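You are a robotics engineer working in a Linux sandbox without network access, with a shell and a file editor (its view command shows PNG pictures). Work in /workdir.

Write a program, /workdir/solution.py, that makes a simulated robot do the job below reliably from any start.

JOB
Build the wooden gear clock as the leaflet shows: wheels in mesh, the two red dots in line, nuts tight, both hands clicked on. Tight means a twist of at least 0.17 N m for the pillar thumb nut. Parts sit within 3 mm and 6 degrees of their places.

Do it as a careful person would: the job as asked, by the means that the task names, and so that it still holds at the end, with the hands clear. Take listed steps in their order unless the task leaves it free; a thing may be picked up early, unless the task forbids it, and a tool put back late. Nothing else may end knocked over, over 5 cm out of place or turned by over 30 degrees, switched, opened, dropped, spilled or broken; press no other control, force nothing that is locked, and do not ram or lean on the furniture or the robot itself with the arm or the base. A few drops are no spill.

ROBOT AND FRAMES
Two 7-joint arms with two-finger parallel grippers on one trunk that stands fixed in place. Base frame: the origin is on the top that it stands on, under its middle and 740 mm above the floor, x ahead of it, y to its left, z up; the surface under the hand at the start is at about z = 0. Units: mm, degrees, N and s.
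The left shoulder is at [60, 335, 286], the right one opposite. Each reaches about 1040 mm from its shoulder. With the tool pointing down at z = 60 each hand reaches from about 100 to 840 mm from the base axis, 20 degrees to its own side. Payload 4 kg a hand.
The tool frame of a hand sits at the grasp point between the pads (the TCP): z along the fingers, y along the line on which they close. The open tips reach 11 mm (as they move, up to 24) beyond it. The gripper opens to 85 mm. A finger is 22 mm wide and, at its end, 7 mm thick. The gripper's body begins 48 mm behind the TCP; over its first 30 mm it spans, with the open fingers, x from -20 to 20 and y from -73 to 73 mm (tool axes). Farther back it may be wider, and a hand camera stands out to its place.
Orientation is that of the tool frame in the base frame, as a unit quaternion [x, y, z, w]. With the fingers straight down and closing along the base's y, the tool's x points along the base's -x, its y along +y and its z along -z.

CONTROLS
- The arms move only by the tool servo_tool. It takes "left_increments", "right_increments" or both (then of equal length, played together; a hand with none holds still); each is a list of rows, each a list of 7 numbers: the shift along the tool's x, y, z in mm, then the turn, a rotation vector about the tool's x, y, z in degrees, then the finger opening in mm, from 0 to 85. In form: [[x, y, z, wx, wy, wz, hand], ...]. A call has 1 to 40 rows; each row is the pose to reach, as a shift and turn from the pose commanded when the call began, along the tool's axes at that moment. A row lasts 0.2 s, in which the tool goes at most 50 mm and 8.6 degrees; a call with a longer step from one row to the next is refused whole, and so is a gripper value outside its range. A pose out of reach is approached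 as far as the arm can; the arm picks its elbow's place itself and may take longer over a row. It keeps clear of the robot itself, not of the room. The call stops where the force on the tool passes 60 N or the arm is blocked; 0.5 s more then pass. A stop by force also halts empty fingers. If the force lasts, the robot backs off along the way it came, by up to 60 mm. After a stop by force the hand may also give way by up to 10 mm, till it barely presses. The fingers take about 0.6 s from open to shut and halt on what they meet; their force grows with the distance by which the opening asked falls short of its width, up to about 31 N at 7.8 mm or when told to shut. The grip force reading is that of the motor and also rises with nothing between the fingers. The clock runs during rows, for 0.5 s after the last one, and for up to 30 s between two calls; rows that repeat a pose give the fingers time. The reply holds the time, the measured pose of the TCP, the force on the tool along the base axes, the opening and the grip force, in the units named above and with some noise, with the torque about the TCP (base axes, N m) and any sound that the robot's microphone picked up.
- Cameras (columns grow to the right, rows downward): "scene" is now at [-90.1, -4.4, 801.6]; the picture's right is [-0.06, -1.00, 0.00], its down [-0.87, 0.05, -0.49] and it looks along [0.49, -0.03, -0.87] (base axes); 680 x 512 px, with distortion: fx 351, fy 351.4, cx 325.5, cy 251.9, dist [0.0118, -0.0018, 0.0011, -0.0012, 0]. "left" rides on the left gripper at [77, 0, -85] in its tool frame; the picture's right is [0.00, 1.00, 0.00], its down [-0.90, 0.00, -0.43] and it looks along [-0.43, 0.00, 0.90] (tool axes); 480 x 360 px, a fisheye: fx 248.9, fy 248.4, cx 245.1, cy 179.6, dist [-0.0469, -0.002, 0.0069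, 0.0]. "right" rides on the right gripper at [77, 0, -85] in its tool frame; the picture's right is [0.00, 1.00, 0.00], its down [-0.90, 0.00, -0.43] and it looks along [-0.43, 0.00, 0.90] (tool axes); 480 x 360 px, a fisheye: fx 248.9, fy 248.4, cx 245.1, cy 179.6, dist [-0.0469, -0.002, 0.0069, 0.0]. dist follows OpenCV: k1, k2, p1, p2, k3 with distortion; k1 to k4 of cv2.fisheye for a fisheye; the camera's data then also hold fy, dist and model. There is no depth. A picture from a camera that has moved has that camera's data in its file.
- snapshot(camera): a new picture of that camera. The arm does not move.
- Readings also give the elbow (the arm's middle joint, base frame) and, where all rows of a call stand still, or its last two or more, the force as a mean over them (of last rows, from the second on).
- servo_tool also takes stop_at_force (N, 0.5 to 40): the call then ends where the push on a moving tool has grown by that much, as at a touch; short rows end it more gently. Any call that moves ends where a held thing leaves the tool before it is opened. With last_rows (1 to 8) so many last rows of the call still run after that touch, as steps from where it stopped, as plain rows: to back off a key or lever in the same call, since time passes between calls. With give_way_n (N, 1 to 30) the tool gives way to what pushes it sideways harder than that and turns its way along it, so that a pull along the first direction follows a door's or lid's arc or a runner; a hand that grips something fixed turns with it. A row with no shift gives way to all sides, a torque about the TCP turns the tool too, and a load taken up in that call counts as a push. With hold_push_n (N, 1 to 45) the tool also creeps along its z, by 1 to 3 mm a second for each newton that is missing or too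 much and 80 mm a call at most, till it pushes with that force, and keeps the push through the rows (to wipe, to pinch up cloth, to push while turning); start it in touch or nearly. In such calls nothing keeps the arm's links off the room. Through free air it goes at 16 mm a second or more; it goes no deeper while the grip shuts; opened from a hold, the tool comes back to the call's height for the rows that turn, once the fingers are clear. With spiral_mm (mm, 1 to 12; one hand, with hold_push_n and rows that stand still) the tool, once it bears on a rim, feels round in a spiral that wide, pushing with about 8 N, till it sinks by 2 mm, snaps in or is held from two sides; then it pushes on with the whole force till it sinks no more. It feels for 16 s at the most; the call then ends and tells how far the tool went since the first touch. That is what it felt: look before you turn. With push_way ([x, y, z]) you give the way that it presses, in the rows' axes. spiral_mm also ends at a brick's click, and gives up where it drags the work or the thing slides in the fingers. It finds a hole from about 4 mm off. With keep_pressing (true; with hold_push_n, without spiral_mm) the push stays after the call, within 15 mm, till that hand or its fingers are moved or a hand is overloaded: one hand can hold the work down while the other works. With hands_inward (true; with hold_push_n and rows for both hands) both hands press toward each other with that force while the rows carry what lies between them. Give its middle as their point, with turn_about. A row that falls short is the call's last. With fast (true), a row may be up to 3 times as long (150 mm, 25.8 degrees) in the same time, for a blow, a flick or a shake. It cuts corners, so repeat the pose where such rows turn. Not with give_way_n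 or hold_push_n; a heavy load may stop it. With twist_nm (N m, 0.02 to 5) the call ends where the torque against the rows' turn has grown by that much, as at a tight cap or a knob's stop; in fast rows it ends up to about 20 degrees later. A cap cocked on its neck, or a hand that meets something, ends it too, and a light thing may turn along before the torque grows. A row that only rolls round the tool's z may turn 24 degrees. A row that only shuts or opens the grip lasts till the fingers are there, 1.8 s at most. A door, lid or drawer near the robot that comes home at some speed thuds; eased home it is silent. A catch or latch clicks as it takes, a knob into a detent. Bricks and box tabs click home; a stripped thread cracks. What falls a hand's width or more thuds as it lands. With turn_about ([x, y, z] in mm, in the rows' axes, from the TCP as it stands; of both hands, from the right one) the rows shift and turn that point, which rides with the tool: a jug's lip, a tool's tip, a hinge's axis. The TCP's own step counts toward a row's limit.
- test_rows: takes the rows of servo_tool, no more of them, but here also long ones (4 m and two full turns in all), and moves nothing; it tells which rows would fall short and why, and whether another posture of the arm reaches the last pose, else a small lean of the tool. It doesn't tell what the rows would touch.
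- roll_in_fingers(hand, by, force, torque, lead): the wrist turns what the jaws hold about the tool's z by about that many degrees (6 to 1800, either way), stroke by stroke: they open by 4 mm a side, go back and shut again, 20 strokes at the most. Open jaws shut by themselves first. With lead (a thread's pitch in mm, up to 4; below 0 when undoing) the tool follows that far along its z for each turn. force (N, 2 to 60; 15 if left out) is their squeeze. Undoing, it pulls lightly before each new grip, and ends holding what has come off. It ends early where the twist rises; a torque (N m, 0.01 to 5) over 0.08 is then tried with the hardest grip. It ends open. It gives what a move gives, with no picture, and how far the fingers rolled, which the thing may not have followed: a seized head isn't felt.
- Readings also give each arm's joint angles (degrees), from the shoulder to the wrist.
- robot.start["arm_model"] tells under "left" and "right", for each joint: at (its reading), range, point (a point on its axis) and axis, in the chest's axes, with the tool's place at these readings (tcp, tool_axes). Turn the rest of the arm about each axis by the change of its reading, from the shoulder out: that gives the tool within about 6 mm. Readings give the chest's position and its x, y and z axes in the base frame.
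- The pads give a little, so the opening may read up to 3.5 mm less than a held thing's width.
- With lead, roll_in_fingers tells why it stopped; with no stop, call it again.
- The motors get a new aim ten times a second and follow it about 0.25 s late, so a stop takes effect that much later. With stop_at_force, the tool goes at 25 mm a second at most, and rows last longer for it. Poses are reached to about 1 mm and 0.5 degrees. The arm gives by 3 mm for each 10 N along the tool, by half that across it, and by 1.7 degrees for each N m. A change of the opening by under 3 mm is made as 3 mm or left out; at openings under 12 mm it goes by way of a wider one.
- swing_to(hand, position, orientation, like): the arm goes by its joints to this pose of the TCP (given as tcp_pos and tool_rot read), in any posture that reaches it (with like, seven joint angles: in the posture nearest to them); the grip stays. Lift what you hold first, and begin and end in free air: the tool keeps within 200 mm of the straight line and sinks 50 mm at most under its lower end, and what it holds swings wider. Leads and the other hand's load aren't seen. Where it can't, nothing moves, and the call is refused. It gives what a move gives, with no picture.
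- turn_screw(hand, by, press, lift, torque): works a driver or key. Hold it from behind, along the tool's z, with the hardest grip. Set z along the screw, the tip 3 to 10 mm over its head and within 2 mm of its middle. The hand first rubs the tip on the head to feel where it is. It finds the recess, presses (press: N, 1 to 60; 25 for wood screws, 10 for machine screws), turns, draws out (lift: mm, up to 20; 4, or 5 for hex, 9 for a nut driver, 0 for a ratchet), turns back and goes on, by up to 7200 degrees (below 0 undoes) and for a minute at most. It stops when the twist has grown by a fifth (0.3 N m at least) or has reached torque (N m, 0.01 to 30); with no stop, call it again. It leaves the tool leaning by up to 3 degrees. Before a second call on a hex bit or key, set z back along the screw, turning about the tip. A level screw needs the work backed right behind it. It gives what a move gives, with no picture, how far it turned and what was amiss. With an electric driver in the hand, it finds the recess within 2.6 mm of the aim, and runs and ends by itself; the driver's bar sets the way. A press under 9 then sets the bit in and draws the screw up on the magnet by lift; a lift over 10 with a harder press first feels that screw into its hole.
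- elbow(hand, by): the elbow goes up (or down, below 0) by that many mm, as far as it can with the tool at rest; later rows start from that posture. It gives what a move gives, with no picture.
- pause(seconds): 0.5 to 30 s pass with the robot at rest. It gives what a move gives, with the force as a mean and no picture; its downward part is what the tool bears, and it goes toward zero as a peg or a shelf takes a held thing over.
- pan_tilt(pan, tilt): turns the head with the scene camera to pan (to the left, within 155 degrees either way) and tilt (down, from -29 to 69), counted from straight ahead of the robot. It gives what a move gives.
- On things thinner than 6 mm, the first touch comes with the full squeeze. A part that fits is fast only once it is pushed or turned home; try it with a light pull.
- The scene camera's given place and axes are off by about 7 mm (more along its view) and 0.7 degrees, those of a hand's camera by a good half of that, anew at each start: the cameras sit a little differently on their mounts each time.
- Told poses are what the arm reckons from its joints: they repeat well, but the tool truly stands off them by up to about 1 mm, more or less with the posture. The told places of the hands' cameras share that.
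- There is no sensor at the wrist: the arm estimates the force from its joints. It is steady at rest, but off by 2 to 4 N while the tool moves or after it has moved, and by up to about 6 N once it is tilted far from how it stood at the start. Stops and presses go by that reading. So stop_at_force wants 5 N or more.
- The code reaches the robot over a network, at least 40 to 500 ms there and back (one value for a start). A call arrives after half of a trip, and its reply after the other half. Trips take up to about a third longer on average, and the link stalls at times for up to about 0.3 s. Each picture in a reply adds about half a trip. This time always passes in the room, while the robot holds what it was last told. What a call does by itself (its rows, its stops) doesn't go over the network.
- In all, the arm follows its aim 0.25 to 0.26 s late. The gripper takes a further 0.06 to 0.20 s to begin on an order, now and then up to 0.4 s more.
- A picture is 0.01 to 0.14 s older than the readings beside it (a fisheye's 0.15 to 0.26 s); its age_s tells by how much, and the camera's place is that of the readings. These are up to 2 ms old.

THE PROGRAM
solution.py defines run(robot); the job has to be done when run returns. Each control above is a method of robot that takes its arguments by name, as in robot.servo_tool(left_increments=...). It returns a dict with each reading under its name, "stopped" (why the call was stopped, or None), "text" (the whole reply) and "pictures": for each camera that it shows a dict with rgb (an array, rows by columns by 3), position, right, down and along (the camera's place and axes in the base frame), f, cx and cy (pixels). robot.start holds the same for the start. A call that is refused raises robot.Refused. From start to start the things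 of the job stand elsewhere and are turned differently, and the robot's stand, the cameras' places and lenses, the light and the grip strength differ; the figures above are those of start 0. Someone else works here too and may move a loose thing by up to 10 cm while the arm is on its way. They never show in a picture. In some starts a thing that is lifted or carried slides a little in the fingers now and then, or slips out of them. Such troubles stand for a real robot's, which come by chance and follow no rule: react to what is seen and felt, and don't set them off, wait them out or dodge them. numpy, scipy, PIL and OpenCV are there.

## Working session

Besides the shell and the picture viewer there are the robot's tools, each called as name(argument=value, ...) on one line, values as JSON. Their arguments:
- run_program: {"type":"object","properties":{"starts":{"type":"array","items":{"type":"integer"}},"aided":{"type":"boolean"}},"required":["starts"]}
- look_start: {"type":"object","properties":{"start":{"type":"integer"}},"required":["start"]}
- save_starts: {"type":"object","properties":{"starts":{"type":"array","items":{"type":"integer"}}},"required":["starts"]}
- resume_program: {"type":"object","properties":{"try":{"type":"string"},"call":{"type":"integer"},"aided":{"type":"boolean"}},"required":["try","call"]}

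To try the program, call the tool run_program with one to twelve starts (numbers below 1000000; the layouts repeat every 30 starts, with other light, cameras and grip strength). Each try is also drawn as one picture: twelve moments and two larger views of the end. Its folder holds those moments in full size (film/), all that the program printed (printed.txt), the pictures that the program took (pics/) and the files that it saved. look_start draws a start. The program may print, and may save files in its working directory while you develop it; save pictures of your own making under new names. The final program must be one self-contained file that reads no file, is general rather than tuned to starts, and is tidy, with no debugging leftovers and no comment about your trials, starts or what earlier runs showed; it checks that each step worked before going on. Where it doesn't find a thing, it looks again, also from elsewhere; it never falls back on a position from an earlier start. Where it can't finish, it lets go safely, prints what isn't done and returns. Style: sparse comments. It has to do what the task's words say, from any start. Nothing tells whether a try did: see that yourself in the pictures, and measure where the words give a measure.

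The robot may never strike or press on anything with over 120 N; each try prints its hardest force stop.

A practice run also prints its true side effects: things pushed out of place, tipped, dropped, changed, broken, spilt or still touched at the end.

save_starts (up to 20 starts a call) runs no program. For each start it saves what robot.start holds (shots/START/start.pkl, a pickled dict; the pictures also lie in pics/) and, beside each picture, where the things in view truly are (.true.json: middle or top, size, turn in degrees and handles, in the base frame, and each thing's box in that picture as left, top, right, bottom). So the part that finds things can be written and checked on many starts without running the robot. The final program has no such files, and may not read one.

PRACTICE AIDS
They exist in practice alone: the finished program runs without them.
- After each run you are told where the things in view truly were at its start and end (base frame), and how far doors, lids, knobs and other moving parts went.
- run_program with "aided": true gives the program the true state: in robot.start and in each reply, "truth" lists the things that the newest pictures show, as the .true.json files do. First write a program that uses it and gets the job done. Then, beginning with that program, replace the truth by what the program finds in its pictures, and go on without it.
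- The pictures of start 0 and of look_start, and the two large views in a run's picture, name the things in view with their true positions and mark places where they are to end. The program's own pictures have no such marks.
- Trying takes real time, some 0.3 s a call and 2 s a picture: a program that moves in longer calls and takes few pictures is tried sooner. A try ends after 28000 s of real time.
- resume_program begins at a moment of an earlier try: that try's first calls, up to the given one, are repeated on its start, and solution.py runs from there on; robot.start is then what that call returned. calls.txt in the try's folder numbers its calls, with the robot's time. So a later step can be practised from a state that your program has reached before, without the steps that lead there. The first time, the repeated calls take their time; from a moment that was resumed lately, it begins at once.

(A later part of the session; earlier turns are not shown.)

```bash
cd /workdir/dev; sed -n 520,700p task.py; cat dbg.py mk.py
```

```text
                break
            self.find_plate(pictures)
        pinion = refine(slide(core(self.goal(below)), pictures, 2, 1), pictures, (2, 2, 0, 0, 0, 0))
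        pinion = refine(spun(replace(pinion, shape=seat.mate), pictures), pictures, (.3, .3, 0, 0, 0, 3))
        log('mate', pinion.spin, pinion.score); show('mate', pictures[0], [pinion])  #DBG
        toward = bearing(seat.pos - below.pos)
        phase = (toward + self.plate.spin - pinion.spin) / seat.mate.period
        seat.axes = turn(UP * (toward + 180 - (.5 - phase) * seat.period))

    def reach_down(self, pos, gap):
        """Brings an upright hand to where its camera looks down on `pos`."""
        for hand in sorted(self.hands, key=lambda hand: hand is not self.hand):
            for way in (180, 150, 210, 120, 240):
                yaw = bearing(pos - hand.shoulder) + hand.sign * way
                peek = peek_place(Pose(pos, tool_axes(yaw), yaw), SAFE_HEIGHT + 10)
                if hand.reaches(pos, yaw, 0) and hand.reaches(peek, yaw, 0):
                    self.use(hand)
                    if hand.can_travel(peek, yaw, 0, SAFE_HEIGHT) and hand.can_travel(pos, yaw, 0, SAFE_HEIGHT):
                        return hand.travel(peek, yaw, 0, SAFE_HEIGHT, gap=gap)
        raise OutOfReach('neither hand can get over it')

    def screw_down(self, seat, nut):
        """Runs the nut down till just short of the ring, and goes on in slow strokes till it is tight."""
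        width = NUT.grip[0]
        to_go = 360 * (self.thread_left(nut) - 2) if self.wound else THREAD - 45
        self.reach_down(at_height(nut.pos, RING_TOP + 4.5 + tip_reach(width)), width + SPARE)
        hand = self.hand
        pictures = [hand.look()]
        nut = rated(refine(slide(nut, pictures, 4, 1), pictures, (2, 2, 0, 0, 0, 0)), pictures)
        log('nut', nut.pos, nut.score, err(nut)); show('nut', pictures[0], [nut])  #DBG
        if nut.score < .25:
            raise Trouble('it is no longer where it was')
        pos, tight = at_height(nut.pos, self.plate.pos[2] + RING_TOP + 4.5 + tip_reach(width)), False
        hand.line(at_height(pos, SAFE_HEIGHT))
        for _ in range(10):
            hand.line(pos, tool_axes(hand.yaw), step=4, gap=width + SPARE, stop_at_force=8)
            if hand.pos[2] > pos[2] + 4:
                break
            self.wound = True
            if to_go > 10:
                reply = self.robot.roll_in_fingers(hand=hand.side, by=min(540., to_go), force=15, torque=TIGHT, lead=1.)
                hand.take_over(reply)
                to_go -= reply['fingers rolled']
                log('rolled', reply['fingers rolled'], hand.pos - pos, hand.gap, hand.stopped, nut_truth(self.robot, hand))  #DBG
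                if not hand.stopped:
                    continue
            if tight := self.tighten(pos, nut):
                break
        self.let_go()
        nut = self.seated(seat)
        if not (tight and nut and self.thread_left(nut) < 3):
            raise Trouble('it has not screwed down tight')

    def tighten(self, pos, nut):
        """One slow stroke with the hardest grip; the nut is tight once its corners pry the jaws or the clock turns along."""
        hand, swings = self.hand, np.arange(-16., 4)
        yaws = bearing(pos - hand.shoulder) + hand.sign * 180 + np.arange(75., -76, -3)
        hand.travel(pos, yaws[0], 0, 0, gap=NUT.grip[0] + SPARE)
        if not self.track_plate(hand.look(), [nut]):
            return False
        hand.set_gap(0)
        narrowest, clock, tight = hand.gap, self.clock, False
        for step in yaws[:48].reshape(-1, 3):
            hand.play([(pos, tool_axes(yaw)) for yaw in step])
            narrowest, pictures = min(narrowest, hand.gap), [hand.look()]
            swing = max(swings, key=lambda angle: match(clock.swung(pos, angle), pictures, blur=1., others=[nut])[0])
            log('   wrench', step[-1] - yaws[0], hand.gap, swing, DBG['tq'].get(hand.side), nut_truth(None, hand))  #DBG
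            if tight := hand.gap > narrowest + .9 or swing < -4:
                self.plate = self.plate.swung(pos, swing)
                break
        hand.set_gap(NUT.grip[0] + SPARE)
        return tight

    @property
    def clicked(self):
        return any(hand.clicked for hand in self.hands)

    def forget_sounds(self):
        for hand in self.hands:
            hand.sounds.clear()

    def click_on(self, seat, part):
        """Presses on the hub with the finger tips, harder and harder, until it snaps."""
        gap = 2 * seat.shape.rims[1][0] + 2.5
        top = part.pos[2] + seat.shape.height + tip_reach(gap)
        self.reach_down(at_height(part.pos, top), gap)
        hand = self.hand
        if not self.track_plate(hand.look(), [part]):
            raise Trouble('the clock is no longer where it was')
        pos = at_height(self.goal(seat).pos, top)
        hand.line(pos + 14 * UP)
        hand.line(pos + 3 * UP, step=3, stop_at_force=8)
        for force in (14, 24, 38):
            hand.shift(-UP * (6 + .35 * force), step=1, stop_at_force=force)
            log('pressed', force, hand.pos - pos, hand.force, bool(hand.stopped), hand.sounds)  #DBG
            hand.line(at_height(hand.aim[0], top + 2))
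            if self.clicked:
                break
        self.let_go()
        if not self.clicked:
            raise Trouble('it has not clicked on')

    # ------------------------------------------------------------ the steps

    def attempt(self, seat):
        part = self.seated(seat) if self.offered else None
        if not (part and self.is_home(part, seat)):
            self.loose += [replace(part, score=1.)] if part else []
            if seat.mate:
                self.set_mesh(seat)
            self.bring(seat)
            part = self.seated(seat)
        if not part:
            raise Trouble('it has not stayed on its seat')
        if not self.is_home(part, seat):
            raise Trouble('it has not gone home')
        if seat.shape is NUT:
            self.screw_down(seat, part)
        elif seat.shape in POINTERS and not self.clicked:
            self.click_on(seat, part)
        z = RING_TOP if seat.shape is NUT else seat.pos[2] - (seat.shape in POINTERS)
        self.built.append(upright(seat.shape, at_height(seat.pos, z), part.spin - self.plate.spin))

    def build(self):
        while self.todo:
            seat, self.failed_grips, self.last_seen, self.offered = self.todo[0], [], None, False
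            self.forget_sounds()
            checkpoint(self)  #DBG
            for attempt in range(1, ATTEMPTS + 1):
                try:
                    self.attempt(seat)
                    break
                except Trouble as trouble:
                    log('TROUBLE', seat.shape.name, trouble)  #DBG
                    if attempt == MAX_TRIES: attempt = ATTEMPTS  #DBG
                    if attempt == ATTEMPTS:
                        raise Trouble(f'{seat.shape.name}: {trouble}') from None
            log('DONE', seat.shape.name)  #DBG
            self.todo.pop(0)


def run(robot):
    robot = Spy(robot)  #DBG
    job = Job(robot)
    try:
        if not restore(job):  #DBG
            job.survey()
        job.build()
    except (Trouble, robot.Refused) as trouble:
        print(f'Stopped. {trouble}.')
    for move_clear in (job.put_away, *[hand.park for hand in job.hands]):
        try:
            move_clear()
        except (Trouble, robot.Refused) as trouble:
            print(f'Could not move clear: {trouble}.')
    if job.todo:
        print('Not fitted:', ', '.join(seat.shape.name for seat in job.todo) + '.')
    else:
        print('The clock is built.')


# ---- development only
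import base64, pickle, time, traceback
DBG = dict(call=CALL0, t=0., truth=[], n=0, t0=time.time())
NAMES = {'back plate': 'walnut back plate', 'arbor pin': 'brass arbor pin', 'thumb nut': 'pillar thumb nut',
         'short hand': 'short black pointer', 'long hand': 'long black pointer'}


def fmt(x):
    if isinstance(x, (float, np.floating)):
        return '%.2f' % x if abs(x) < 10 else '%.1f' % x
    if isinstance(x, (np.ndarray, list, tuple)):
        return '[' + ' '.join(fmt(v) for v in x) + ']'
    return str(x)


def log(*a):
    with open('log.txt', 'a') as f:
        f.write('%d %.0fs ' % (DBG['call'], DBG['t']) + ' '.join(fmt(x) for x in a) + '\n')


def err(part):
    name = NAMES.get(part.shape.name, part.shape.name)
    T = [t for t in DBG['truth'] if t['name'] == name]
    if not T:
        return ''
    mid = part.point([0, 0, 35]) if 'plate' in name else part.point([{'short hand': 17, 'long hand': 33}.get(part.shape.name, 0), 0, part.shape.height / 2])
    t = min(T, key=lambda t: np.linalg.norm(mid - t['centre']))
    return 'ERR' + fmt((mid - t['centre']).round(1)) + ' T%d' % t['tilt'] + (' S%.1f' % wrap(part.spin - t['yaw'] - 90, part.shape.period) if part.shape.period else '')


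def nut_truth(robot, hand):
    if not DBG['truth']:
        return ''
    robot and robot.snapshot(camera=hand.side)
    return [(t['centre'], t['yaw']) for t in DBG['truth'] if ('nut' in t['name'] and apart(t['centre'], hand.pos) < 30) or 'plate' in t['name']]


def tag_picture(p):
    p.call = DBG['call']
    DBG.setdefault('pics', {})[p.call] = dict(side=p.hand.side, tool=p.tool, truth=DBG['truth'])


def packed(p):
    return p and (p.shape.name, p.pos, p.axes, p.score)


def show(tag, p, parts, others=(), centre=None, prior=None):
    DBG.setdefault('cases', []).append(dict(tag=tag, call=p.call, mount=p.hand.mount.copy(), part=packed(parts[0]), prior=packed(prior), others=[packed(o) for o in others], built=[packed(b) for b in DBG['job'].built]))
    with open('cases.pkl', 'wb') as f:
        pickle.dump((DBG['pics'], DBG['cases']), f)
    c = p.project(parts[0].middle if centre is None else centre)
    r = 14 if centre is not None else max(14, parts[0].shape.radius, parts[0].shape.height / 2)
    half = float(np.clip(1.6 * r * p.pixels_per_mm(parts[0].middle), 35, 200))
    zoom = 160 / half
    M = np.array([[zoom, 0, zoom * (half - c[0])], [0, zoom, zoom * (half - c[1])]], float)
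    im = cv2.warpAffine((255 * (p.rgb / 255) ** .8).astype(np.uint8), M, (320, 320), flags=cv2.INTER_CUBIC)
    for q in parts:
        for u, v in p.project(p.trace(q, others)[0]) @ M[:, :2].T + M[:, 2]:
            if 0 <= u < 319 and 0 <= v < 319:
                im[int(v):int(v) + 2, int(u):int(u) + 2] = (0, 255, 255)
    im = np.ascontiguousarray(im[::-1, ::-1, ::-1])
    DBG['n'] += 1
    cv2.putText(im, '%d %s %.2f' % (DBG['call'], tag, parts[0].score), (4, 14), 0, .5, (0, 255, 255))
    DBG.setdefault('ims', []).append((DBG['call'], tag, cv2.imencode('.jpg', im)[1].tobytes()))
    with open('shown.pkl', 'wb') as f:
        pickle.dump(DBG['ims'], f)


class Spy:
    def __init__(self, robot):
        self.robot, self.start, self.Refused = robot, robot.start, robot.Refused
        DBG['truth'] = robot.start.get('truth', [])

    def __getattr__(self, name):
        def call(**kw):
            DBG['call'] += 1
            try:
                o = getattr(self.robot, name)(**kw)
            except self.Refused as e:
                log('REFUSED', name, e)
                raise
            DBG['t'] = o.get('time', DBG['t'])
            if name == 'servo_tool':
                DBG['tq'] = {s: o[s + '_wrist_torque'][2] for s in ('left', 'right')}
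            if name == 'snapshot':
                DBG['truth'] = o.get('truth', [])
            if name == 'test_rows':
                if 'fall short' in o['text']:
                    log('   ~', o['text'][o['text'].rfind('(row'):][:70].replace('\n', ' '))
            else:
                extra = [l for l in o['text'].splitlines() if l.startswith('heard') or 'short' in l[:60] or (l.startswith('stopped') and 'stop_at_force' not in kw)]
                if extra:
                    log('   !', name, ' | '.join(extra)[:260])
            return o
        return call


SHAPES = {s.name: s for s in (PLATE, CANNON, PIN, PINION, MINUTE_WHEEL, HOUR_WHEEL, PILLAR, RING, NUT, SHORT_HAND, LONG_HAND)}


def checkpoint(job):
    pack = lambda p: (p.shape.name, p.pos.tolist(), p.axes.tolist(), float(p.score))
    state = dict(plate=pack(job.plate), levels={k: float(v) for k, v in job.levels.items()}, done=len(SEATS) - len(job.todo), built=[pack(p) for p in job.built],
                 loose=[pack(p) for p in job.loose], mounts=[h.mount.tolist() for h in job.hands], parked=[h.parked for h in job.hands], hand=job.hands.index(job.hand))
    with open('states.txt', 'a') as f:
        f.write('%d %r\n' % (DBG['call'], state))
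    log('== step', state['done'], job.todo[0].shape.name, 'real %.0f' % (time.time() - DBG['t0']))
    if state['done'] >= STOP_AT:
        raise Trouble('dev stop')


def restore(job):
    DBG['job'] = job
    if not STATE:
        return False
    unpack = lambda p: Part(SHAPES[p[0]], np.array(p[1]), np.array(p[2]), p[3])
    job.plate, job.levels, job.todo = unpack(STATE['plate']), STATE['levels'], SEATS[STATE['done']:]
    job.built, job.loose = [unpack(p) for p in STATE['built']], [unpack(p) for p in STATE['loose']]
    for h, m, k in zip(job.hands, STATE['mounts'], STATE['parked']):
        h.mount, h.parked = np.array(m), k
    job.hand = job.hands[STATE.get('hand', int(STATE['parked'][0]))]
    return True
# usage: mk.py [final] [stop=N] [tries=N] [resume=RUN:STEP]
import sys, glob, re, ast, os
os.chdir('/workdir/dev')
o = dict(a.split('=') if '=' in a else (a, 1) for a in sys.argv[1:])
src = [open(f + '.py').read().strip('\n') for f in ('head', 'shapes', 'vision', 'motion', 'grips', 'task')]
text = '\n\n\n'.join(src) + '\n'
if 'final' in o:
    text = text.replace("        if not restore(job):  #DBG\n            job.survey()", "        job.survey()")
    text = ''.join(l for l in text.splitlines(True) if '#DBG' not in l)
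else:
    state, call = None, 0
    if 'resume' in o:
        run, step = o['resume'].split(':')
        d = sorted(glob.glob(f'../runs/{run}*'))[0]
        for l in open(d + '/states.txt'):
            c, s = l.split(' ', 1); s = ast.literal_eval(s)
            if s['done'] == int(step): state, call = s, int(c)
        print('resume', os.path.basename(d), 'call', call)
    text += f"\n\nSTATE, CALL0, STOP_AT, MAX_TRIES = {state!r}, {call}, {o.get('stop', 99)}, {o.get('tries', 6)}\n" + open('dbg.py').read()
compile(text, 'solution.py', 'exec')
open('../solution.py', 'w').write(text)
print(len(text.splitlines()), 'lines')
```

```bash
cd /workdir/dev; cat vision.py
```

```text
# ---------------------------------------------------------------- seeing

SURE, PLAIN = .4, .52
GRID = 1.5
TCP_IN_VIEW = np.array([0., 33.2, 109.2])
GROUND = np.stack(np.meshgrid(np.arange(40, 640, GRID), np.arange(-640, 640, GRID), 0), -1)[:, :, 0].astype(np.float32)


def gripper_boxes(gap):
    """The fingers and what lies behind them, as (low, high) corners in the tool frame."""
    tip, half = tip_reach(gap), gap / 2
    finger = [([-11, half, tip - 38], [11, half + 7.2, tip]),
              ([-8, half + 2, tip - 38], [8, half + 11, tip - 7]),
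              ([-14, half + 2, tip - 58], [14, half + 16, tip - 35]),
              ([-14, half + 2, tip - 58], [14, half + 31, tip - 42]),
              ([-20, 0, -110], [20, max(52, half + 31), min(-48, tip - 55)])]
    boxes = np.array(finger, float)
    return np.vstack([boxes, np.sort(boxes * [1, -1, 1], axis=1), [[[-38, -43, -160], [38, 43, -72]]]])


def sample(image, uv):
    shape = uv.shape[:-1]
    uv = uv.astype(np.float32).reshape(-1, shape[-1], 2)
    values = cv2.remap(image, uv, None, cv2.INTER_LINEAR, borderMode=cv2.BORDER_REPLICATE)
    return values.reshape(*shape, *image.shape[2:])


def grain(rgb, blur):
    """Per pixel, how clearly an edge runs there, as the cosine and sine of twice its normal's angle."""
    tone = np.log(cv2.GaussianBlur(rgb, (0, 0), blur) + 25)
    tone += 1.5 * (tone - tone.mean(2, keepdims=True))
    dv, du = np.gradient(tone, axis=(0, 1))
    uu, vv, uv = (du * du).sum(2), (dv * dv).sum(2), (du * dv).sum(2)
    scale = .7 * (uu + vv) + .6 * cv2.GaussianBlur(uu + vv, (0, 0), 1.5 * blur + 1) + (.045 / (blur + .7)) ** 2
    return np.dstack([(uu - vv) / scale, 2 * uv / scale]).astype(np.float32)


class Picture:
    """A picture from a hand's fisheye camera."""

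    def __init__(self, data, hand):
        self.rgb = np.asarray(data['rgb'], np.float32)
        self.focal = np.array([data['f'], data['fy']], float)
        self.centre = np.array([data['cx'], data['cy']], float)
        self.bend = [*data['dist'][::-1], 1]
        axes = Rotation.from_matrix(np.array([data['right'], data['down'], data['along']]).T).as_matrix()
        self.told = hand.pos - axes @ TCP_IN_VIEW, axes
        self.hand = hand
        self.tool = hand.pos, hand.axes, hand.gap
        self.fields = {}
        tag_picture(self)  #DBG

    @cached_property
    def grey(self):
        """The log colour of a mid grey, with the cast taken from the grey finger pads."""
        gap = self.tool[2]
        pads = self.pads().point([[11, side * (gap / 2 + 4.4), tip_reach(gap) - back]
                                  for side in (1, -1) for back in range(12, 33, 4)])
        cast = np.median(np.log(sample(self.rgb, self.project(pads)) + 10), axis=0)
        return cast - cast.mean() + np.median(np.log(self.rgb[20:200:4, 60:420:4] + 10).mean(2))

    def camera(self, mount=None):
        """The camera's place and axes, corrected by how it really sits on the hand."""
        mount = self.hand.mount if mount is None else mount
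        place, axes = self.told
        return place + axes @ mount[:3], axes @ turn(mount[3:])

    @property
    def eye(self):
        return self.camera()[0]

    def project(self, points, mount=None):
        place, axes = self.camera(mount)
        local = (points - place) @ axes
        flat = local[..., :2]
        radius = np.sqrt((flat ** 2).sum(-1)) + 1e-9
        angle = np.arctan2(radius, local[..., 2])
        return flat * (angle * np.polyval(self.bend, angle ** 2) / radius)[..., None] * self.focal + self.centre

    def shows(self, points, others=()):
        (pos, axes, gap), eye = self.tool, self.eye
        local = ((points - pos) @ axes)[:, None, None]
        boxes = gripper_boxes(gap) + [[-1, -.3, -1], [1, .3, 1]]
        ends = (boxes - local) / ((eye - pos) @ axes - local + 1e-9)
        seen = self.covers(self.project(points))
        seen &= ~(np.maximum(ends.min(2).max(2), 0) < np.minimum(ends.max(2).min(2), 1)).any(1)
        for other in others:
            seen &= ~other.hides(points, eye)
        return seen

    @cached_property
    def matt(self):
        """The picture with its brightness evened out, so that highlights on brass make no edges."""
        rgb = self.rgb + 15
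        return rgb * (110 / rgb.mean(2, keepdims=True)) ** .75 - 15

    def colours(self, shape):
        return self.matt if shape.tint == YELLOW else self.rgb

    def grain(self, shape, blur):
        blur = min((.8, 1.4, 2.4, 4.), key=lambda b: abs(math.log(b / blur)))
        key = blur, shape.tint == YELLOW
        if key not in self.fields:
            self.fields[key] = grain(self.colours(shape), blur)
        return self.fields[key]

    def plan(self, z):
        """The work area at height z as seen from straight above, and where the picture covers it."""
        uv = self.project(GROUND + np.float32(z * UP))
        return sample(self.rgb, uv), self.covers(uv)

    def covers(self, uv):
        inside = ((uv > 5) & (uv < np.array(self.rgb.shape[1::-1]) - 6)).all(-1)
        return inside & (np.linalg.norm(uv - self.centre, axis=-1) < 240)

    def trace(self, part, others=()):
        """The part's visible edge points, with their normals and lengths in the picture."""
        points, along = part.outline(self.eye)
        seen = self.shows(points, [part, *others]) | (part.shape is PADS)
        points, along = points[seen], along[seen]
        step = self.project(points + along / 2) - self.project(points - along / 2)
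        return points, unit(step)[:, ::-1] * [1, -1], np.linalg.norm(step, axis=1)

    def pads(self):
        return Part(PADS, *self.tool[:2])

    def pixels_per_mm(self, point):
        return self.focal[0] / np.linalg.norm(point - self.eye)

    def nearest_edges(self, shape, points, normals, reach):
        """Where the picture has an edge beside each point, and how much to trust it."""
        offsets = np.arange(-reach - 2, reach + 2.01, .5)
        line = self.project(points)[:, None] + offsets[:, None] * normals[:, None]
        beside = normals[:, None, ::-1] * [.8, -.8]
        profile = sum(sample(self.colours(shape), line + side * beside) for side in (-1, 0, 1)) / 3
        slope = 2 * np.linalg.norm(gaussian_filter1d(profile, 1.3, axis=1, order=1), axis=2)[:, 3:-3]
        offsets, before, here, after = offsets[4:-4], slope[:, :-2], slope[:, 1:-1], slope[:, 2:]
        merit = np.where((here >= before) & (here > after), np.sqrt(here) * np.exp(-(offsets / reach) ** 2), 0)
        best = np.arange(len(points)), merit.argmax(1)
        offset = offsets[best[1]] + .25 * (before - after)[best] / np.minimum((before + after - 2 * here)[best], -1e-6)
        trust = np.where(merit[best] > 0, here[best] ** 2 / (here[best] ** 2 + 25), 0)
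        return self.project(points) + np.clip(offset, -reach, reach)[:, None] * normals, trust


def match(part, pictures, shifts=np.zeros((1, 3)), blur=.5, others=()):
    """How well the part's edges fit the pictures at each of the shifts; near 0 for no likeness."""
    total, length = np.zeros(len(shifts)), 0.
    for picture in pictures:
        points, normals, lengths = picture.trace(part, others)
        if len(points) < 8:
            continue
        field = picture.grain(part.shape, blur * picture.pixels_per_mm(part.middle))
        doubled = np.c_[normals[:, 0] ** 2 - normals[:, 1] ** 2, 2 * normals[:, 0] * normals[:, 1]]
        total += (sample(field, picture.project(points + shifts[:, None])) * doubled).sum(2) @ lengths
        length += lengths.sum()
    return total / (length + 25)


def marks_match(part, pictures):
    """How well the marks alone fit, as a round rim may belong to another thing."""
    bare = replace(part.shape, rims=[], drums=[replace(drum, smooth=False) for drum in part.shape.drums])
    return match(replace(part, shape=bare), pictures)[0]


def lattice(reach, step, ways=np.eye(3)[:2]):
    ticks = np.arange(-(reach // step), reach // step + 1) * step
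    return np.stack(np.meshgrid(*[ticks] * len(ways)), -1).reshape(-1, len(ways)) @ ways


def slide(part, pictures, reach, step, others=(), ways=np.eye(3)[:2]):
    """The part shifted to where it fits best."""
    shifts = lattice(reach, step, ways)
    scores = match(part, pictures, shifts, step * .6, others)
    return replace(part.moved(shifts[scores.argmax()]), score=scores.max())


def refine(part, pictures, slack, others=(), frame=np.eye(3), reaches=(3, 2, 1.5), mount_slack=0.):
    """Fits the part to the edges. `slack` is how far it may be off: three shifts and three turns in `frame`.

    With `mount_slack`, the camera's seat on the hand is fitted as well.
    """
    hand = pictures[0].hand
    slack = np.r_[slack, np.zeros(6) + mount_slack]
    free, state = np.flatnonzero(slack), np.zeros(12)
    mount = hand.mount

    def placed(x):
        return part.moved(frame @ x[:3], frame @ x[3:6])

    def misses(x):
        now = placed(x)
        return np.concatenate([((picture.project((pads or now).point(local), mount + x[6:]) - found) * normals).sum(1)
                               for picture, pads, local, normals, found, _ in pairs])

    for reach in reaches:
        pairs = []
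        for picture in pictures:
            for pads in [None, picture.pads()] if slack[6:].any() else [None]:
                now = pads or placed(state)
                points, normals, lengths = picture.trace(now, others)
                if len(points) >= 8:
                    found, trust = picture.nearest_edges(now.shape, points, normals, 1.5 if pads else reach)
                    pairs.append((picture, pads, (points - now.pos) @ now.axes, normals, found, trust * lengths.clip(0, 3)))
        if not pairs:
            return replace(part, score=0.)
        trust, miss = np.concatenate([pair[-1] for pair in pairs]), misses(state)
        slopes = np.array([misses(state + .01 * np.eye(12)[i]) - miss for i in free]).T * 100
        step = np.zeros(len(free))
        for spread in reach * np.array([.6, .4, .3, .25, .25]):
            weighted = slopes.T * trust / (1 + ((miss + slopes @ step) / spread) ** 2)
            step = -np.linalg.solve(weighted @ slopes + np.diag(slack[free] ** -2.),
                                    weighted @ miss + state[free] / slack[free] ** 2)
        state[free] += step
        hand.mount = mount + state[6:]
    part = placed(state)
    return replace(part, score=match(part, pictures, others=others)[0])


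MOUNT_SLACK = (4, 4, 4, .6, .6, .6)


def seat_camera(picture):
    """Finds how the camera sits on the hand from where it sees the open fingers."""
    hand, axes = picture.hand, picture.told[1]
    pads = picture.pads()
    for reach, step in ((16, 2), (2, .5)):
        pads = slide(pads, [picture], reach, step, ways=axes.T)
    hand.mount = hand.mount - np.r_[(pads.pos - picture.pads().pos) @ axes, 0, 0, 0]
    return refine(picture.pads(), [picture], np.zeros(6), reaches=(2.5, 2, 1.5, 1.5), mount_slack=MOUNT_SLACK).score


def peaks(field, least, count):
    top = (field >= cv2.dilate(field, np.ones((9, 9)))) & (field > least)
    return GROUND[top][np.argsort(-field[top])[:count]].astype(float)


def round_faces(shape, pictures, floor):
    """Places where the first of the shape's rims, and those level with it, may be."""
    z = shape.rims[0][1]
    reach = round(shape.rims[0][0] / GRID) + 3
    u, v = np.meshgrid(*[np.arange(-reach, reach + 1) * GRID] * 2)
    band = sum(np.exp(-((np.hypot(u, v) - r) / 1.2) ** 2) for r, level in shape.rims if level == z)
    twice = 2 * np.arctan2(v, u)
    total = weight = 0
    for picture in pictures:
        rgb, covered = picture.plan(floor + z)
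        field = grain(rgb, .7) * covered[..., None]
        total = total + sum(cv2.filter2D(field[..., i], -1, band * wave(twice) / band.sum())
                            for i, wave in enumerate((np.cos, np.sin)))
        weight = weight + covered
    return [upright(shape, at_height(p, floor)) for p in peaks(np.float32(total / np.sqrt(weight + .5)), .2, 6)]


def tinted_spots(shape, picture):
    rgb, covered = picture.plan(20)
    tone = cv2.GaussianBlur(np.log(rgb + 25) @ np.float32(shape.tint), (0, 0), 1.5)
    standout = cv2.morphologyEx(tone, cv2.MORPH_TOPHAT, np.ones((21, 21)))
    return peaks(cv2.GaussianBlur(standout, (0, 0), 3) * covered, .12, 5) + 20 * UP


def material_share(part, picture, others=(), shifts=np.zeros((1, 3))):
    """How much of the part's visible surface has the colour that it should, at each of the shifts."""
    shares = []
    for material, radius, z in part.shape.skin:
        points = part.point(circle(radius, z)[:, :3])
        points = points[picture.shows(points, [part, *others])]
        if len(points) > 3:
            red, green, blue = (np.log(sample(picture.rgb, picture.project(points + shifts[:, None])) + 10) - picture.grey).T
            traits = np.array([red - green, green - blue, (red + green + blue) / 3]).T
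            low, high = np.array(material).T
            shares.append(np.exp(-(((traits - traits.clip(low, high)) / [.05, .06, .2]) ** 2).sum(2)).mean(1))
    return (2 * np.mean(shares, axis=0) + np.min(shares, axis=0)) / 3 if shares else np.zeros(len(shifts))


def rated(part, pictures, others=(), blur=.5):
    share = max(material_share(part, picture, others)[0] for picture in pictures) if part.shape.skin else 1.
    score = match(part, pictures, blur=blur, others=others)[0] * (.35 + .65 * min(1., share / .7))
    return replace(part, score=min(score, marks_match(part, pictures) + .1) if part.shape in POINTERS else score)


def nearest_views(pictures, point, count=3):
    showing = [picture for picture in pictures if picture.shows(point[None])[0]] or pictures
    return sorted(showing, key=lambda picture: np.linalg.norm(picture.eye - point))[:count]


def spun(part, pictures, others=(), reach=180.):
    """The part spun about its axis to where its marks fit, and its dot looks red."""
    def merit(turned):
        reds = [0.]
        for picture in pictures if part.shape.dot else ():
            dot = turned.point([part.shape.dot])
            if picture.shows(dot, [turned, *others])[0]:
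                reds.append((np.log(sample(picture.rgb, picture.project(dot))[0] + 10) - picture.grey) @ RED)
        return match(turned, pictures[:2], blur=.8, others=others)[0] + .25 * max(reds)

    reach = min(reach, part.shape.period // 4 * 2 + 2)
    return max((part.moved(0, part.axes[:, 2] * angle) for angle in np.arange(-reach, reach, 2.)), key=merit)


def settle(part, pictures, others=(), slack=(3, 3, 4, 2, 2, 2), reach=4):
    """The part fitted to the pictures from a guess that is a few millimetres off and turned anyhow."""
    slack = np.array(slack, float)
    fitted = refine(slide(core(part), pictures, reach, 1, others), pictures, slack, others)
    if part.shape.marks:
        fitted = refine(spun(replace(fitted, shape=part.shape), pictures, others), pictures, slack, others)
    return rated(fitted, pictures, others)


def settle_leaning(part, pictures, others=()):
    return rated(refine(part, pictures, (3, 3, 4, 12, 12, 5), others, reaches=(4, 3, 2, 1.5)), pictures, others)


def level_or_leaning(guess, pictures, others=()):
    """The part standing near the guess: level, unless a lean fits clearly better."""
    level = upright(guess.shape, guess.middle - UP * guess.shape.height / 2, guess.spin)
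    level = replace(slide(core(level), pictures, 10.5, 1.5, others, np.eye(3)), shape=guess.shape)
    level = settle(level, pictures, others, (3, 3, 4, 0, 0, 2), reach=2)
    tilted = settle_leaning(level, pictures, others)
    return tilted if tilted.tilt > 3 and tilted.score > level.score + .04 else level


def distinct(parts):
    """The best of each group of parts that claim the same place, best first."""
    kept = []
    for part in sorted(parts, key=lambda p: -p.score):
        if all(apart(part.middle, other.middle) > 14 for other in kept):
            kept.append(part)
    return kept


def standing(shape, pictures, others=()):
    plain = replace(shape, marks=())
    guesses = [guess for floor in shape.floors for guess in round_faces(plain, pictures, floor)]
    guesses = distinct(settle(guess, nearest_views(pictures, guess.middle), others) for guess in guesses)
    return [settle(replace(guess, shape=shape), nearest_views(pictures, guess.middle), others) for guess in guesses[:5]]


def lying(shape, pictures, spot, eye, others=()):
    """The best fit of the shape on its side, somewhere on the ray from `eye` through `spot`."""
    radius, guesses = (shape.radius + shape.drums[-1].radius) / 2, []
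    plain = replace(shape, marks=())
    for floor in shape.floors:
        middle = eye + (spot - eye) * (eye[2] - floor - radius) / (eye[2] - spot[2])
        views = nearest_views(pictures, middle)
        for angle in range(0, 180 if shape.lying_tilt == 90 else 360, 20):
            axes = turn([0, 0, angle]) @ turn([0, shape.lying_tilt, 0])
            guesses.append((slide(Part(plain, middle - axes[:, 2] * shape.height / 2, axes), views, 9, 1.5, others), views))
    fits = []
    for rank, (guess, views) in enumerate(sorted(guesses, key=lambda guess: -guess[0].score)[:6]):
        for dip in (0, 24, -24) if rank < 3 else (0,):
            fit = guess.moved(0, unit(np.cross(UP, guess.axes[:, 2])) * dip)
            fit = slide(fit, views, 6, 1.5, others, np.eye(3)) if dip else fit
            fits.append(rated(refine(fit, views, (4, 4, 6, 25, 25, 25), others, reaches=(5, 4, 3, 2, 1.5)), views, others))
    return replace(max(fits, key=lambda fit: fit.score), shape=shape)


def leaning(shape, pictures, spot, reach, others=()):
    """The best fit of a flat part that is propped up on something within `reach` of the spot."""
    plain, shifts, guesses = replace(shape, marks=()), lattice(reach, 2.5), []
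    step = 6 if shape is RING else 15
    for picture, tilt in product(pictures, range(0, 5 * step, step)):
        for way in np.linspace(0, 360, 1 + 4 * tilt // step, endpoint=False):
            guess = upright(plain, spot - UP * shape.height / 2).moved(0, heading(way) * tilt)
            if unit(picture.eye - spot) @ guess.axes[:, 2] < .5:
                continue
            scores = match(guess, [picture], shifts, 1.5) * (.3 + material_share(guess, picture, shifts=shifts))
            for _ in range(2):
                shift = shifts[scores.argmax()]
                scores[np.linalg.norm(shifts - shift, axis=1) < 8] = -1
                ray = unit(spot + shift - picture.eye)
                guesses.append(rated(slide(guess.moved(shift), pictures, 50, 2, ways=ray[None]), pictures, blur=1.2))
    kept = []
    for guess in sorted(guesses, key=lambda guess: -guess.score):
        if all(np.linalg.norm(guess.middle - p.middle) > 6 or guess.axes[:, 2] @ p.axes[:, 2] < .95 for p in kept):
            kept.append(guess)
    fits = sorted((settle_leaning(guess, pictures) for guess in kept[:20]), key=lambda fit: -fit.score)
    fits = [settle_leaning(spun(replace(fit, shape=shape), pictures), pictures, others) for fit in fits[:8]]
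    return max(fits, key=lambda fit: fit.score)


def fallen(shape, pictures, others=()):
    """Fits of the shape on its side, wherever its colour stands out and no known part explains that."""
    found, explained = [], [other.middle for other in others]
    for picture in pictures if shape.tint else ():
        for spot in tinted_spots(shape, picture):
            if all(np.linalg.norm(np.cross(unit(spot - picture.eye), p - picture.eye)) > 14 for p in explained):
                found.append(lying(shape, pictures, spot, picture.eye, others))
                explained += [found[-1].middle] if found[-1].score > SURE else []
    return distinct(found)
```

```bash
cd /workdir/dev; cat motion.py grips.py
```

```text
# ---------------------------------------------------------------- arms

CAMERA_PLACE = np.array([77., 0., -85.])
UPPER_ARM, FOREARM, WRIST_BACK = 421., 314., 310.
REACH = (258., 705.)
SAFE_HEIGHT = 122.
FORWARD_LIMIT = 500.


def tool_axes(yaw, pitch=0., roll=0.):
    """Fingers down with the camera behind the heading `yaw`; pitch swings the tips toward it, roll to its left."""
    return turn([0, 0, yaw]) @ turn([roll, 0, 0]) @ turn([0, 180 - pitch, 0])


def pitch_of(axes):
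    return math.degrees(math.atan2(-axes[2, 0], -axes[2, 2]))


def slope(direction):
    return math.degrees(math.asin(np.clip(direction[2], -1, 1)))


def tip_reach(gap):
    """How far the finger tips stand beyond the TCP at this opening."""
    return math.sqrt(57.15 ** 2 - (gap / 2 - 6) ** 2) - 33.15


class Hand:
    def __init__(self, robot, side):
        self.robot, self.side = robot, side
        self.sign = 1 if side == 'left' else -1
        start = robot.start
        self.shoulder = np.array(start['chest position']) + start['arm_model'][side]['point'][1]
        self.mount = np.zeros(6)
        self.parked = False
        self.held, self.held_gap = None, 0.
        self.sounds = []
        self.read(start)
        self.aim = self.pos, self.axes
        self.opening = min(85., self.gap)

    def read(self, reply):
        self.pos = np.array(reply[self.side + '_tcp_pos'], float)
        self.axes = Rotation.from_quat(reply[self.side + '_tool_rot']).as_matrix()
        self.force = np.array(reply[self.side + '_ft_force'], float)
        self.gap = reply[self.side + '_finger_gap']
        self.joints = reply[self.side + '_joint angles']
        self.stopped = reply['stopped']
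        self.sounds += [line for line in reply['text'].splitlines() if line.startswith('heard')]

    @property
    def load(self):
        return self.held.carried(self.pos, self.axes)

    @property
    def clicked(self):
        return any('snap' in sound or 'click' in sound for sound in self.sounds)

    def wrist(self, pos, axes):
        return pos - WRIST_BACK * axes[:, 2] - self.shoulder

    @property
    def yaw(self):
        """The tool's heading, counted on through the range of the last joint."""
        pos, axes = self.aim
        rolled = self.joints[6] + self.joints[4] * math.cos(math.radians(self.joints[5]))
        rough = bearing(self.wrist(pos, axes)) + self.sign * (180 - rolled)
        return rough + wrap(bearing(axes[:, 1]) - 90 - rough)

    def reaches(self, pos, yaw, pitch, roll=0.):
        axes = tool_axes(yaw, pitch, roll)
        wrist = self.wrist(pos, axes)
        span, way = np.linalg.norm(wrist), bearing(wrist)
        if not (REACH[0] < span < REACH[1] and 20 < self.sign * (yaw - way) < 340 and math.hypot(*wrist[:2]) > 200):
            return False
        droop = math.acos((FOREARM ** 2 + span ** 2 - UPPER_ARM ** 2) / (2 * FOREARM * span)) - math.asin(wrist[2] / span)
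        if (heading(way) * math.cos(droop) - UP * math.sin(droop)) @ axes[:, 2] < math.cos(math.radians(110)):
            return False
        return apart(pos + axes @ CAMERA_PLACE, self.shoulder) > 92 and apart(pos, self.shoulder) > 70

    def rows(self, poses):
        start, axes = self.aim
        return [[*map(float, axes.T @ (p - start)), *map(float, turn_vector(axes.T @ r)), float(self.opening)]
                for p, r in poses]

    def play(self, poses, gap=None, **options):
        """Runs through (position, axes) poses and keeps track of where the arm is now aimed."""
        self.opening = self.opening if gap is None else gap
        start = self.aim[0]
        self.read(self.robot.servo_tool(**{self.side + '_increments': self.rows(poses)}, **options))
        pos, axes = poses[-1]
        if self.stopped:
            way = unit(pos - start)
            pos = start + way * (way @ (self.pos - start))
        shift, twist = self.pos - pos, turn_vector(self.axes @ axes.T)
        lost = np.linalg.norm(shift) > 1.8 or np.linalg.norm(twist) > 1.1 or 'hold_push_n' in options
        share = 1. if lost else .2
        self.aim = pos + share * shift, turn(share * twist) @ axes
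        if self.held and (self.gap < self.held_gap - 4 or 'left the tool' in (self.stopped or '')):
            self.held = None
            raise Trouble('it slipped out of the fingers')

    def line(self, pos, axes=None, step=30., **options):
        """A short straight move, `step` mm a row."""
        start, first = self.aim
        twist = np.zeros(3) if axes is None else turn_vector(axes @ first.T)
        n = min(40, max(1, math.ceil(np.linalg.norm(pos - start) / step), math.ceil(np.linalg.norm(twist) / 8)))
        self.play([(start + t * (pos - start), turn(t * twist) @ first) for t in np.arange(1, n + 1) / n], **options)

    def shift(self, by, **options):
        self.line(self.aim[0] + by, **options)

    def stir(self, pose, radius, pivot, twist):
        """Presses down lightly while circling round the pose and rocking about the upright line through `pivot`."""
        centre, poses = at_height(pose.pos, self.aim[0][2]), []
        for k in range(1, 19):
            spin = turn(UP * twist * math.sin(math.radians(40 * k)))
            poses.append((pivot + spin @ (centre - pivot) + heading(30. * k) * radius * (k < 17), spin @ pose.axes))
        self.play(poses, hold_push_n=7, push_way=(-UP @ self.aim[1]).tolist())

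    def set_gap(self, gap):
        self.held = None
        self.play([self.aim], gap=gap)

    def take_over(self, reply):
        self.read(reply)
        self.aim = self.pos, self.axes

    def look(self):
        self.read(self.robot.pause(seconds=.5))
        return Picture(self.robot.snapshot(camera=self.side)['pictures'][self.side], self)

    def route(self, pos, yaw, pitch, via, roll=0.):
        """Poses up to the height `via`, across with the wrist kept off the shoulder, and down."""
        start, axes = self.aim
        angles0, angles1 = np.array([self.yaw, pitch_of(axes), slope(axes[:, 1])]), np.array([yaw, pitch, roll], float)
        first, last = at_height(start, max(start[2], via)), at_height(pos, max(pos[2], via))
        wrist0, wrist1 = self.wrist(first, axes), self.wrist(last, tool_axes(*angles1))
        nearest = min(REACH[0] + 10, np.linalg.norm(wrist0), np.linalg.norm(wrist1))
        narrowest = min(220, math.hypot(*wrist0[:2]), math.hypot(*wrist1[:2]))
        turn0, turn1 = angles0[0] - bearing(wrist0), yaw - bearing(wrist1)
        shares = np.linspace(0, 1, 81)[1:]
        dense = [(start + t * (first - start), angles0) for t in shares[3::4]]
        for t in shares:
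            wrist, angles = wrist0 + t * (wrist1 - wrist0), angles0 + t * (angles1 - angles0)
            wrist[2] = self.wrist(first + t * (last - first), tool_axes(*angles))[2]
            least = max(narrowest, math.sqrt(max(0., nearest ** 2 - wrist[2] ** 2)))
            wrist[:2] *= max(1., least / math.hypot(*wrist[:2]))
            angles[0] = bearing(wrist) + turn0 + t * (turn1 - turn0)
            dense.append((self.shoulder + wrist + WRIST_BACK * tool_axes(*angles)[:, 2], angles))
        dense += [(last + t * (pos - last), angles1) for t in shares[3::4]]
        poses = [self.aim]
        dense = [(place, tool_axes(*angles)) for place, angles in dense]
        for i, (here, ahead) in enumerate(zip(dense, dense[1:])):
            place, axes = poses[-1]
            far = np.linalg.norm(ahead[0] - place) > 42 or np.linalg.norm(turn_vector(ahead[1] @ axes.T)) > 7.9
            if far or i in (19, 99) and np.linalg.norm(here[0] - place) > 5:
                poses.append(here)
        return poses[1:] + dense[-1:]

    def rehearse(self, poses):
        poses = poses[::-math.ceil(len(poses) / 40)][::-1]
        try:
            return 'fall short' not in self.robot.test_rows(**{self.side + '_increments': self.rows(poses)})['text']
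        except self.robot.Refused:
            return False

    def can_travel(self, *goal):
        """Whether the route is within reach, once the shoulder joints are unwound where they are near their ends."""
        wound = max(abs(self.joints[0]), abs(self.joints[2]))
        if wound < 150 and self.rehearse(self.route(*goal)):
            return True
        if wound < 100:
            return False
        self.park()
        return self.rehearse(self.route(*goal))

    def travel(self, pos, yaw, pitch, via, roll=0., gap=None):
        """A move through free air."""
        self.parked = False
        for attempt in range(4):
            poses = self.route(pos, yaw, pitch, via, roll)
            calls = math.ceil(len(poses) / 20) if abs(yaw - self.yaw) > 165 else math.ceil(len(poses) / 40)
            for part in np.array_split(np.arange(len(poses)), calls):
                self.play([poses[i] for i in part], gap=gap)
                if self.stopped or np.linalg.norm(self.pos - poses[part[-1]][0]) > 8:
                    break
            if np.linalg.norm(self.pos - pos) < 3 and np.linalg.norm(turn_vector(self.axes.T @ poses[-1][1])) < 1.5:
                return
            if self.stopped and 'force' in self.stopped:
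                break
        raise OutOfReach(f'the {self.side} arm did not get to {pos.round()}')

    def turned_for(self, pos, yaw):
        """The same heading, counted so that it lies in the range of the last joint."""
        middle = bearing(pos - self.shoulder) + self.sign * 180
        return middle + wrap(yaw - middle)

    def park(self):
        """Out of the way, high up on its own side and with the elbow up."""
        if self.parked:
            return
        pos, yaw, gap = np.array([330., self.sign * 470, 360]), self.sign * 90, None if self.held else 85
        if abs(self.joints[0]) < 90 and abs(self.joints[2]) < 50 and self.can_travel(pos, yaw, 0, 200):
            self.travel(pos, yaw, 0, 200, gap=gap)
        else:
            log('   swing', self.side, self.joints, self.pos)  #DBG
            self.shift(UP * max(1., pos[2] - self.pos[2]), gap=gap)
            self.take_over(self.robot.swing_to(hand=self.side, position=pos.tolist(),
                                               orientation=Rotation.from_matrix(tool_axes(yaw)).as_quat().tolist(),
                                               like=[self.sign * 25, 5, 0, 95, 0, 80, 115]))
        self.parked = True

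    def view(self, point, distance, slant=15., yaw=None, lean=0.):
        """A picture of `point` from about this distance, `slant` degrees off the tool's axis."""
        ray, options = np.array([-math.sin(math.radians(slant)), 0, math.cos(math.radians(slant))]), []
        wanted = self.yaw if yaw is None else yaw
        for pitch in (0, -10, 10, -20, 20, -30, 30, -40):
            for way in wanted + np.arange(-180, 180, 15):
                axes = tool_axes(way, pitch)
                back = max(distance, (SAFE_HEIGHT + 30 * bool(self.held) - point[2] + (axes @ CAMERA_PLACE)[2]) / -(axes @ ray)[2])
                pos = point - axes @ (CAMERA_PLACE + back * ray)
                way = self.turned_for(pos, way)
                if back < 450 and self.reaches(pos, way, pitch) and pos[0] < FORWARD_LIMIT:
                    options.append((abs(way - wanted) + 5 * abs(pitch - lean), pos, way, pitch))
        for _, pos, way, pitch in sorted(options, key=lambda option: option[0])[:25]:
            if self.can_travel(pos, way, pitch, SAFE_HEIGHT):
                self.travel(pos, way, pitch, SAFE_HEIGHT + 30 * bool(self.held), gap=None if self.held else 85)
                return self.look()
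        raise OutOfReach(f'the {self.side} arm cannot look at {point.round()}')


# ---------------------------------------------------------------- grips

@dataclass
class Pose:
    pos: np.ndarray
    axes: np.ndarray
    yaw: float
    width: float = 0.  # between the pads

    @property
    def pitch(self):
        return pitch_of(self.axes)

    @property
    def roll(self):
        return slope(self.axes[:, 1])

    def backed_off(self, distance):
        """The place from which the pads come down on both sides of the part."""
        return self.pos + distance * unit(UP - self.axes[:, 1] * self.axes[2, 1])


def box_points(low, high):
    size = max(5., np.max(high - low) / 6)
    ticks = [np.linspace(a, b, math.ceil((b - a) / size) + 1) for a, b in zip(low, high)]
    points = np.stack(np.meshgrid(*ticks), -1).reshape(-1, 3)
    return points[((points == low) | (points == high)).any(1)]


@lru_cache
def gripper_points(gap):
    camera = CAMERA_PLACE + [[-30, -20, -30], [20, 20, 12]]
    wrist = np.array([[-46., -46, -340], [50, 46, -160]])
    return np.vstack([box_points(*box) for box in (*gripper_boxes(gap), camera, wrist)])


def clearance(pose, gap, obstacles, backdrop):
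    """The room between the hand and the parts, the boards and the leaflet that leans behind them."""
    local = gripper_points(round(gap))
    points = pose.pos + local @ pose.axes.T
    room = points[local[:, 2] < -12, 2].min() - 14
    if pose.axes[2, 2] > -.96:
        room = min(room, (backdrop + .55 * points[:, 2] - points[:, 0]).min())
    low = points[points[:, 2] < 110]
    return min([room] + [part.distance(low).min() for part in obstacles if len(low)])


def closing_lines(part):
    """(cost, direction in which the pads close, offset from the part's axis) for each way across the part."""
    if not part.stands:
        return [(0, side * unit(np.cross(UP, part.axes[:, 2])), 0) for side in (1, -1)]
    if part.shape is RING:
        return [(0, side * out, 92.35 * out) for out in heading(np.arange(0., 360, 15)) @ part.axes.T for side in (1, -1)]
    if part.shape in POINTERS:
        swings = range(-30, 31, 10) if part.tilt > 15 else [0]
        return [(abs(swing) / 2, part.axes @ heading(side + swing), 0) for side in (90, -90) for swing in swings]
    return [(0, line, 0) for line in heading(np.arange(0., 360, 7.5)) @ part.axes.T]


def grips_on(part):
    """(cost, pose) for each way to take the part."""
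    inverted = part.tilt > 150 and part.shape is NUT
    part = part.upended() if inverted else part
    width, lowest = part.shape.grip
    axis, tip = part.axes[:, 2], tip_reach(width)
    for (cost, line, off), pitch in product(closing_lines(part), range(-48, 49, 8) if part.stands else range(-65, 45, 5)):
        yaw, roll = bearing(line) - 90, slope(line)
        axes = tool_axes(yaw, pitch, roll)
        across, along = axes[:, 0], axes[:, 2]
        lean = math.degrees(math.asin(np.clip(across @ axis, -1, 1)))
        if along @ axis > .65 or abs(roll) > 42 or part.shape.period == 360 and abs(lean) > 17 + part.tilt / 3:
            continue
        # The corner of the pads that is nearest to the foot goes down to `lowest`.
        corner = part.pos + off + axis * (lowest + 1.8 * part.shape.radius * max(0., along @ axis))
        if part.stands:
            sideways = 12 if inverted else 11 * max(0., 1 - abs(lean) / 25)
            corner -= np.sign(lean) * sideways * (across - axis * (across @ axis))
        pos = corner + np.sign(lean) * 11 * across - tip * along
        if not part.stands:
            lift = unit(UP - axis * axis[2])
            floor = max(part.bottom + 2.5, part.middle[2] - 9)
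            pos += lift * (floor - (pos + tip * along)[2] + 11 * abs(across[2])) / lift[2]
        spine = (part.pos + off + np.outer(np.arange(.25, part.shape.height, .5), axis) - pos) @ axes
        bite = np.sum((abs(spine[:, 0]) < 11.1) & (spine[:, 2] < tip)) / 2
        yield cost + math.hypot(pitch, lean, 1.5 * roll) + 8 * max(0., 5 - bite), Pose(pos, axes, yaw, width)


def flange_grips(pin):
    """Ways to take the lying pin by its flange: good enough to lay it down elsewhere."""
    flange = PIN.drums[1]
    for (_, line, _), pitch in product(closing_lines(pin), range(-60, 45, 5)):
        axes = tool_axes(bearing(line) - 90, pitch)
        place = [6.5 * np.clip(pitch / 25, -1, 1), 0, tip_reach(2 * flange.radius) - 5]
        pos = pin.point(UP * (flange.low + flange.high) / 2) - axes @ place
        yield 70 + abs(pitch), Pose(pos, axes, bearing(line) - 90, 2 * flange.radius)


def in_grip(part, pos, axes):
    """The part in the tool frame, once the pads have centred and squared it."""
    held = part.within(pos, axes)
    axis = held.axes[:, 2]
    held = held.moved(0, np.degrees(np.cross(axis, unit(axis * [1, 0, 1]))))
    sideways = math.copysign(92.35, held.pos[1]) if part.shape is RING else 0.
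    return replace(held, pos=np.array([held.pos[0], sideways, held.pos[2]]))


def pose_for(held, goal, yaw, period=0.):
    """The tool pose, headed about `yaw`, that puts the held part at the goal; its spin counts modulo `period`."""
    spins = [0.] if goal.stands else [side - bearing(held.axes[1]) for side in (90, -90)]
    axes = min((goal.axes @ turn(UP * spin) @ held.axes.T for spin in spins), key=lambda axes: axes[2, 2])
    exact = bearing(axes[:, 1]) - 90
    yaw += wrap(exact - yaw, period) if period else 0.
    axes = turn(UP * (yaw - exact)) @ axes
    return Pose(goal.pos - axes @ held.pos, axes, yaw)


def peek_place(pose, height):
    """From here the camera looks along the fingers, past anything that they hold, at where the pose would put them."""
    return at_height(pose.pos - pose.axes @ [65, 0, 70], height)


def clutter(part, pose, gap, picture):
    """How unlike the rest of the surface it looks where the finger tips come down."""
    floor = part.bottom
    tips = [[x, side * (gap / 2 + y), tip_reach(gap)] for x in range(-12, 13, 4) for y in (1, 5, 9) for side in (1, -1)]
    under = (pose.pos + tips @ pose.axes.T) * [1, 1, 0] + floor * UP
    around = at_height(part.middle, floor) + heading(np.arange(0., 360, 10)) * (part.shape.radius + 7)
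    tones = []
    for points in (under, around):
        points = points[picture.shows(points, [part])]
        if len(points) < 5:
            return 0.
        tones.append(-np.diff(np.log(sample(picture.rgb, picture.project(points)) + 10)))
    return np.mean(np.linalg.norm(tones[0] - np.median(tones[1], axis=0), axis=1) > .16)
```

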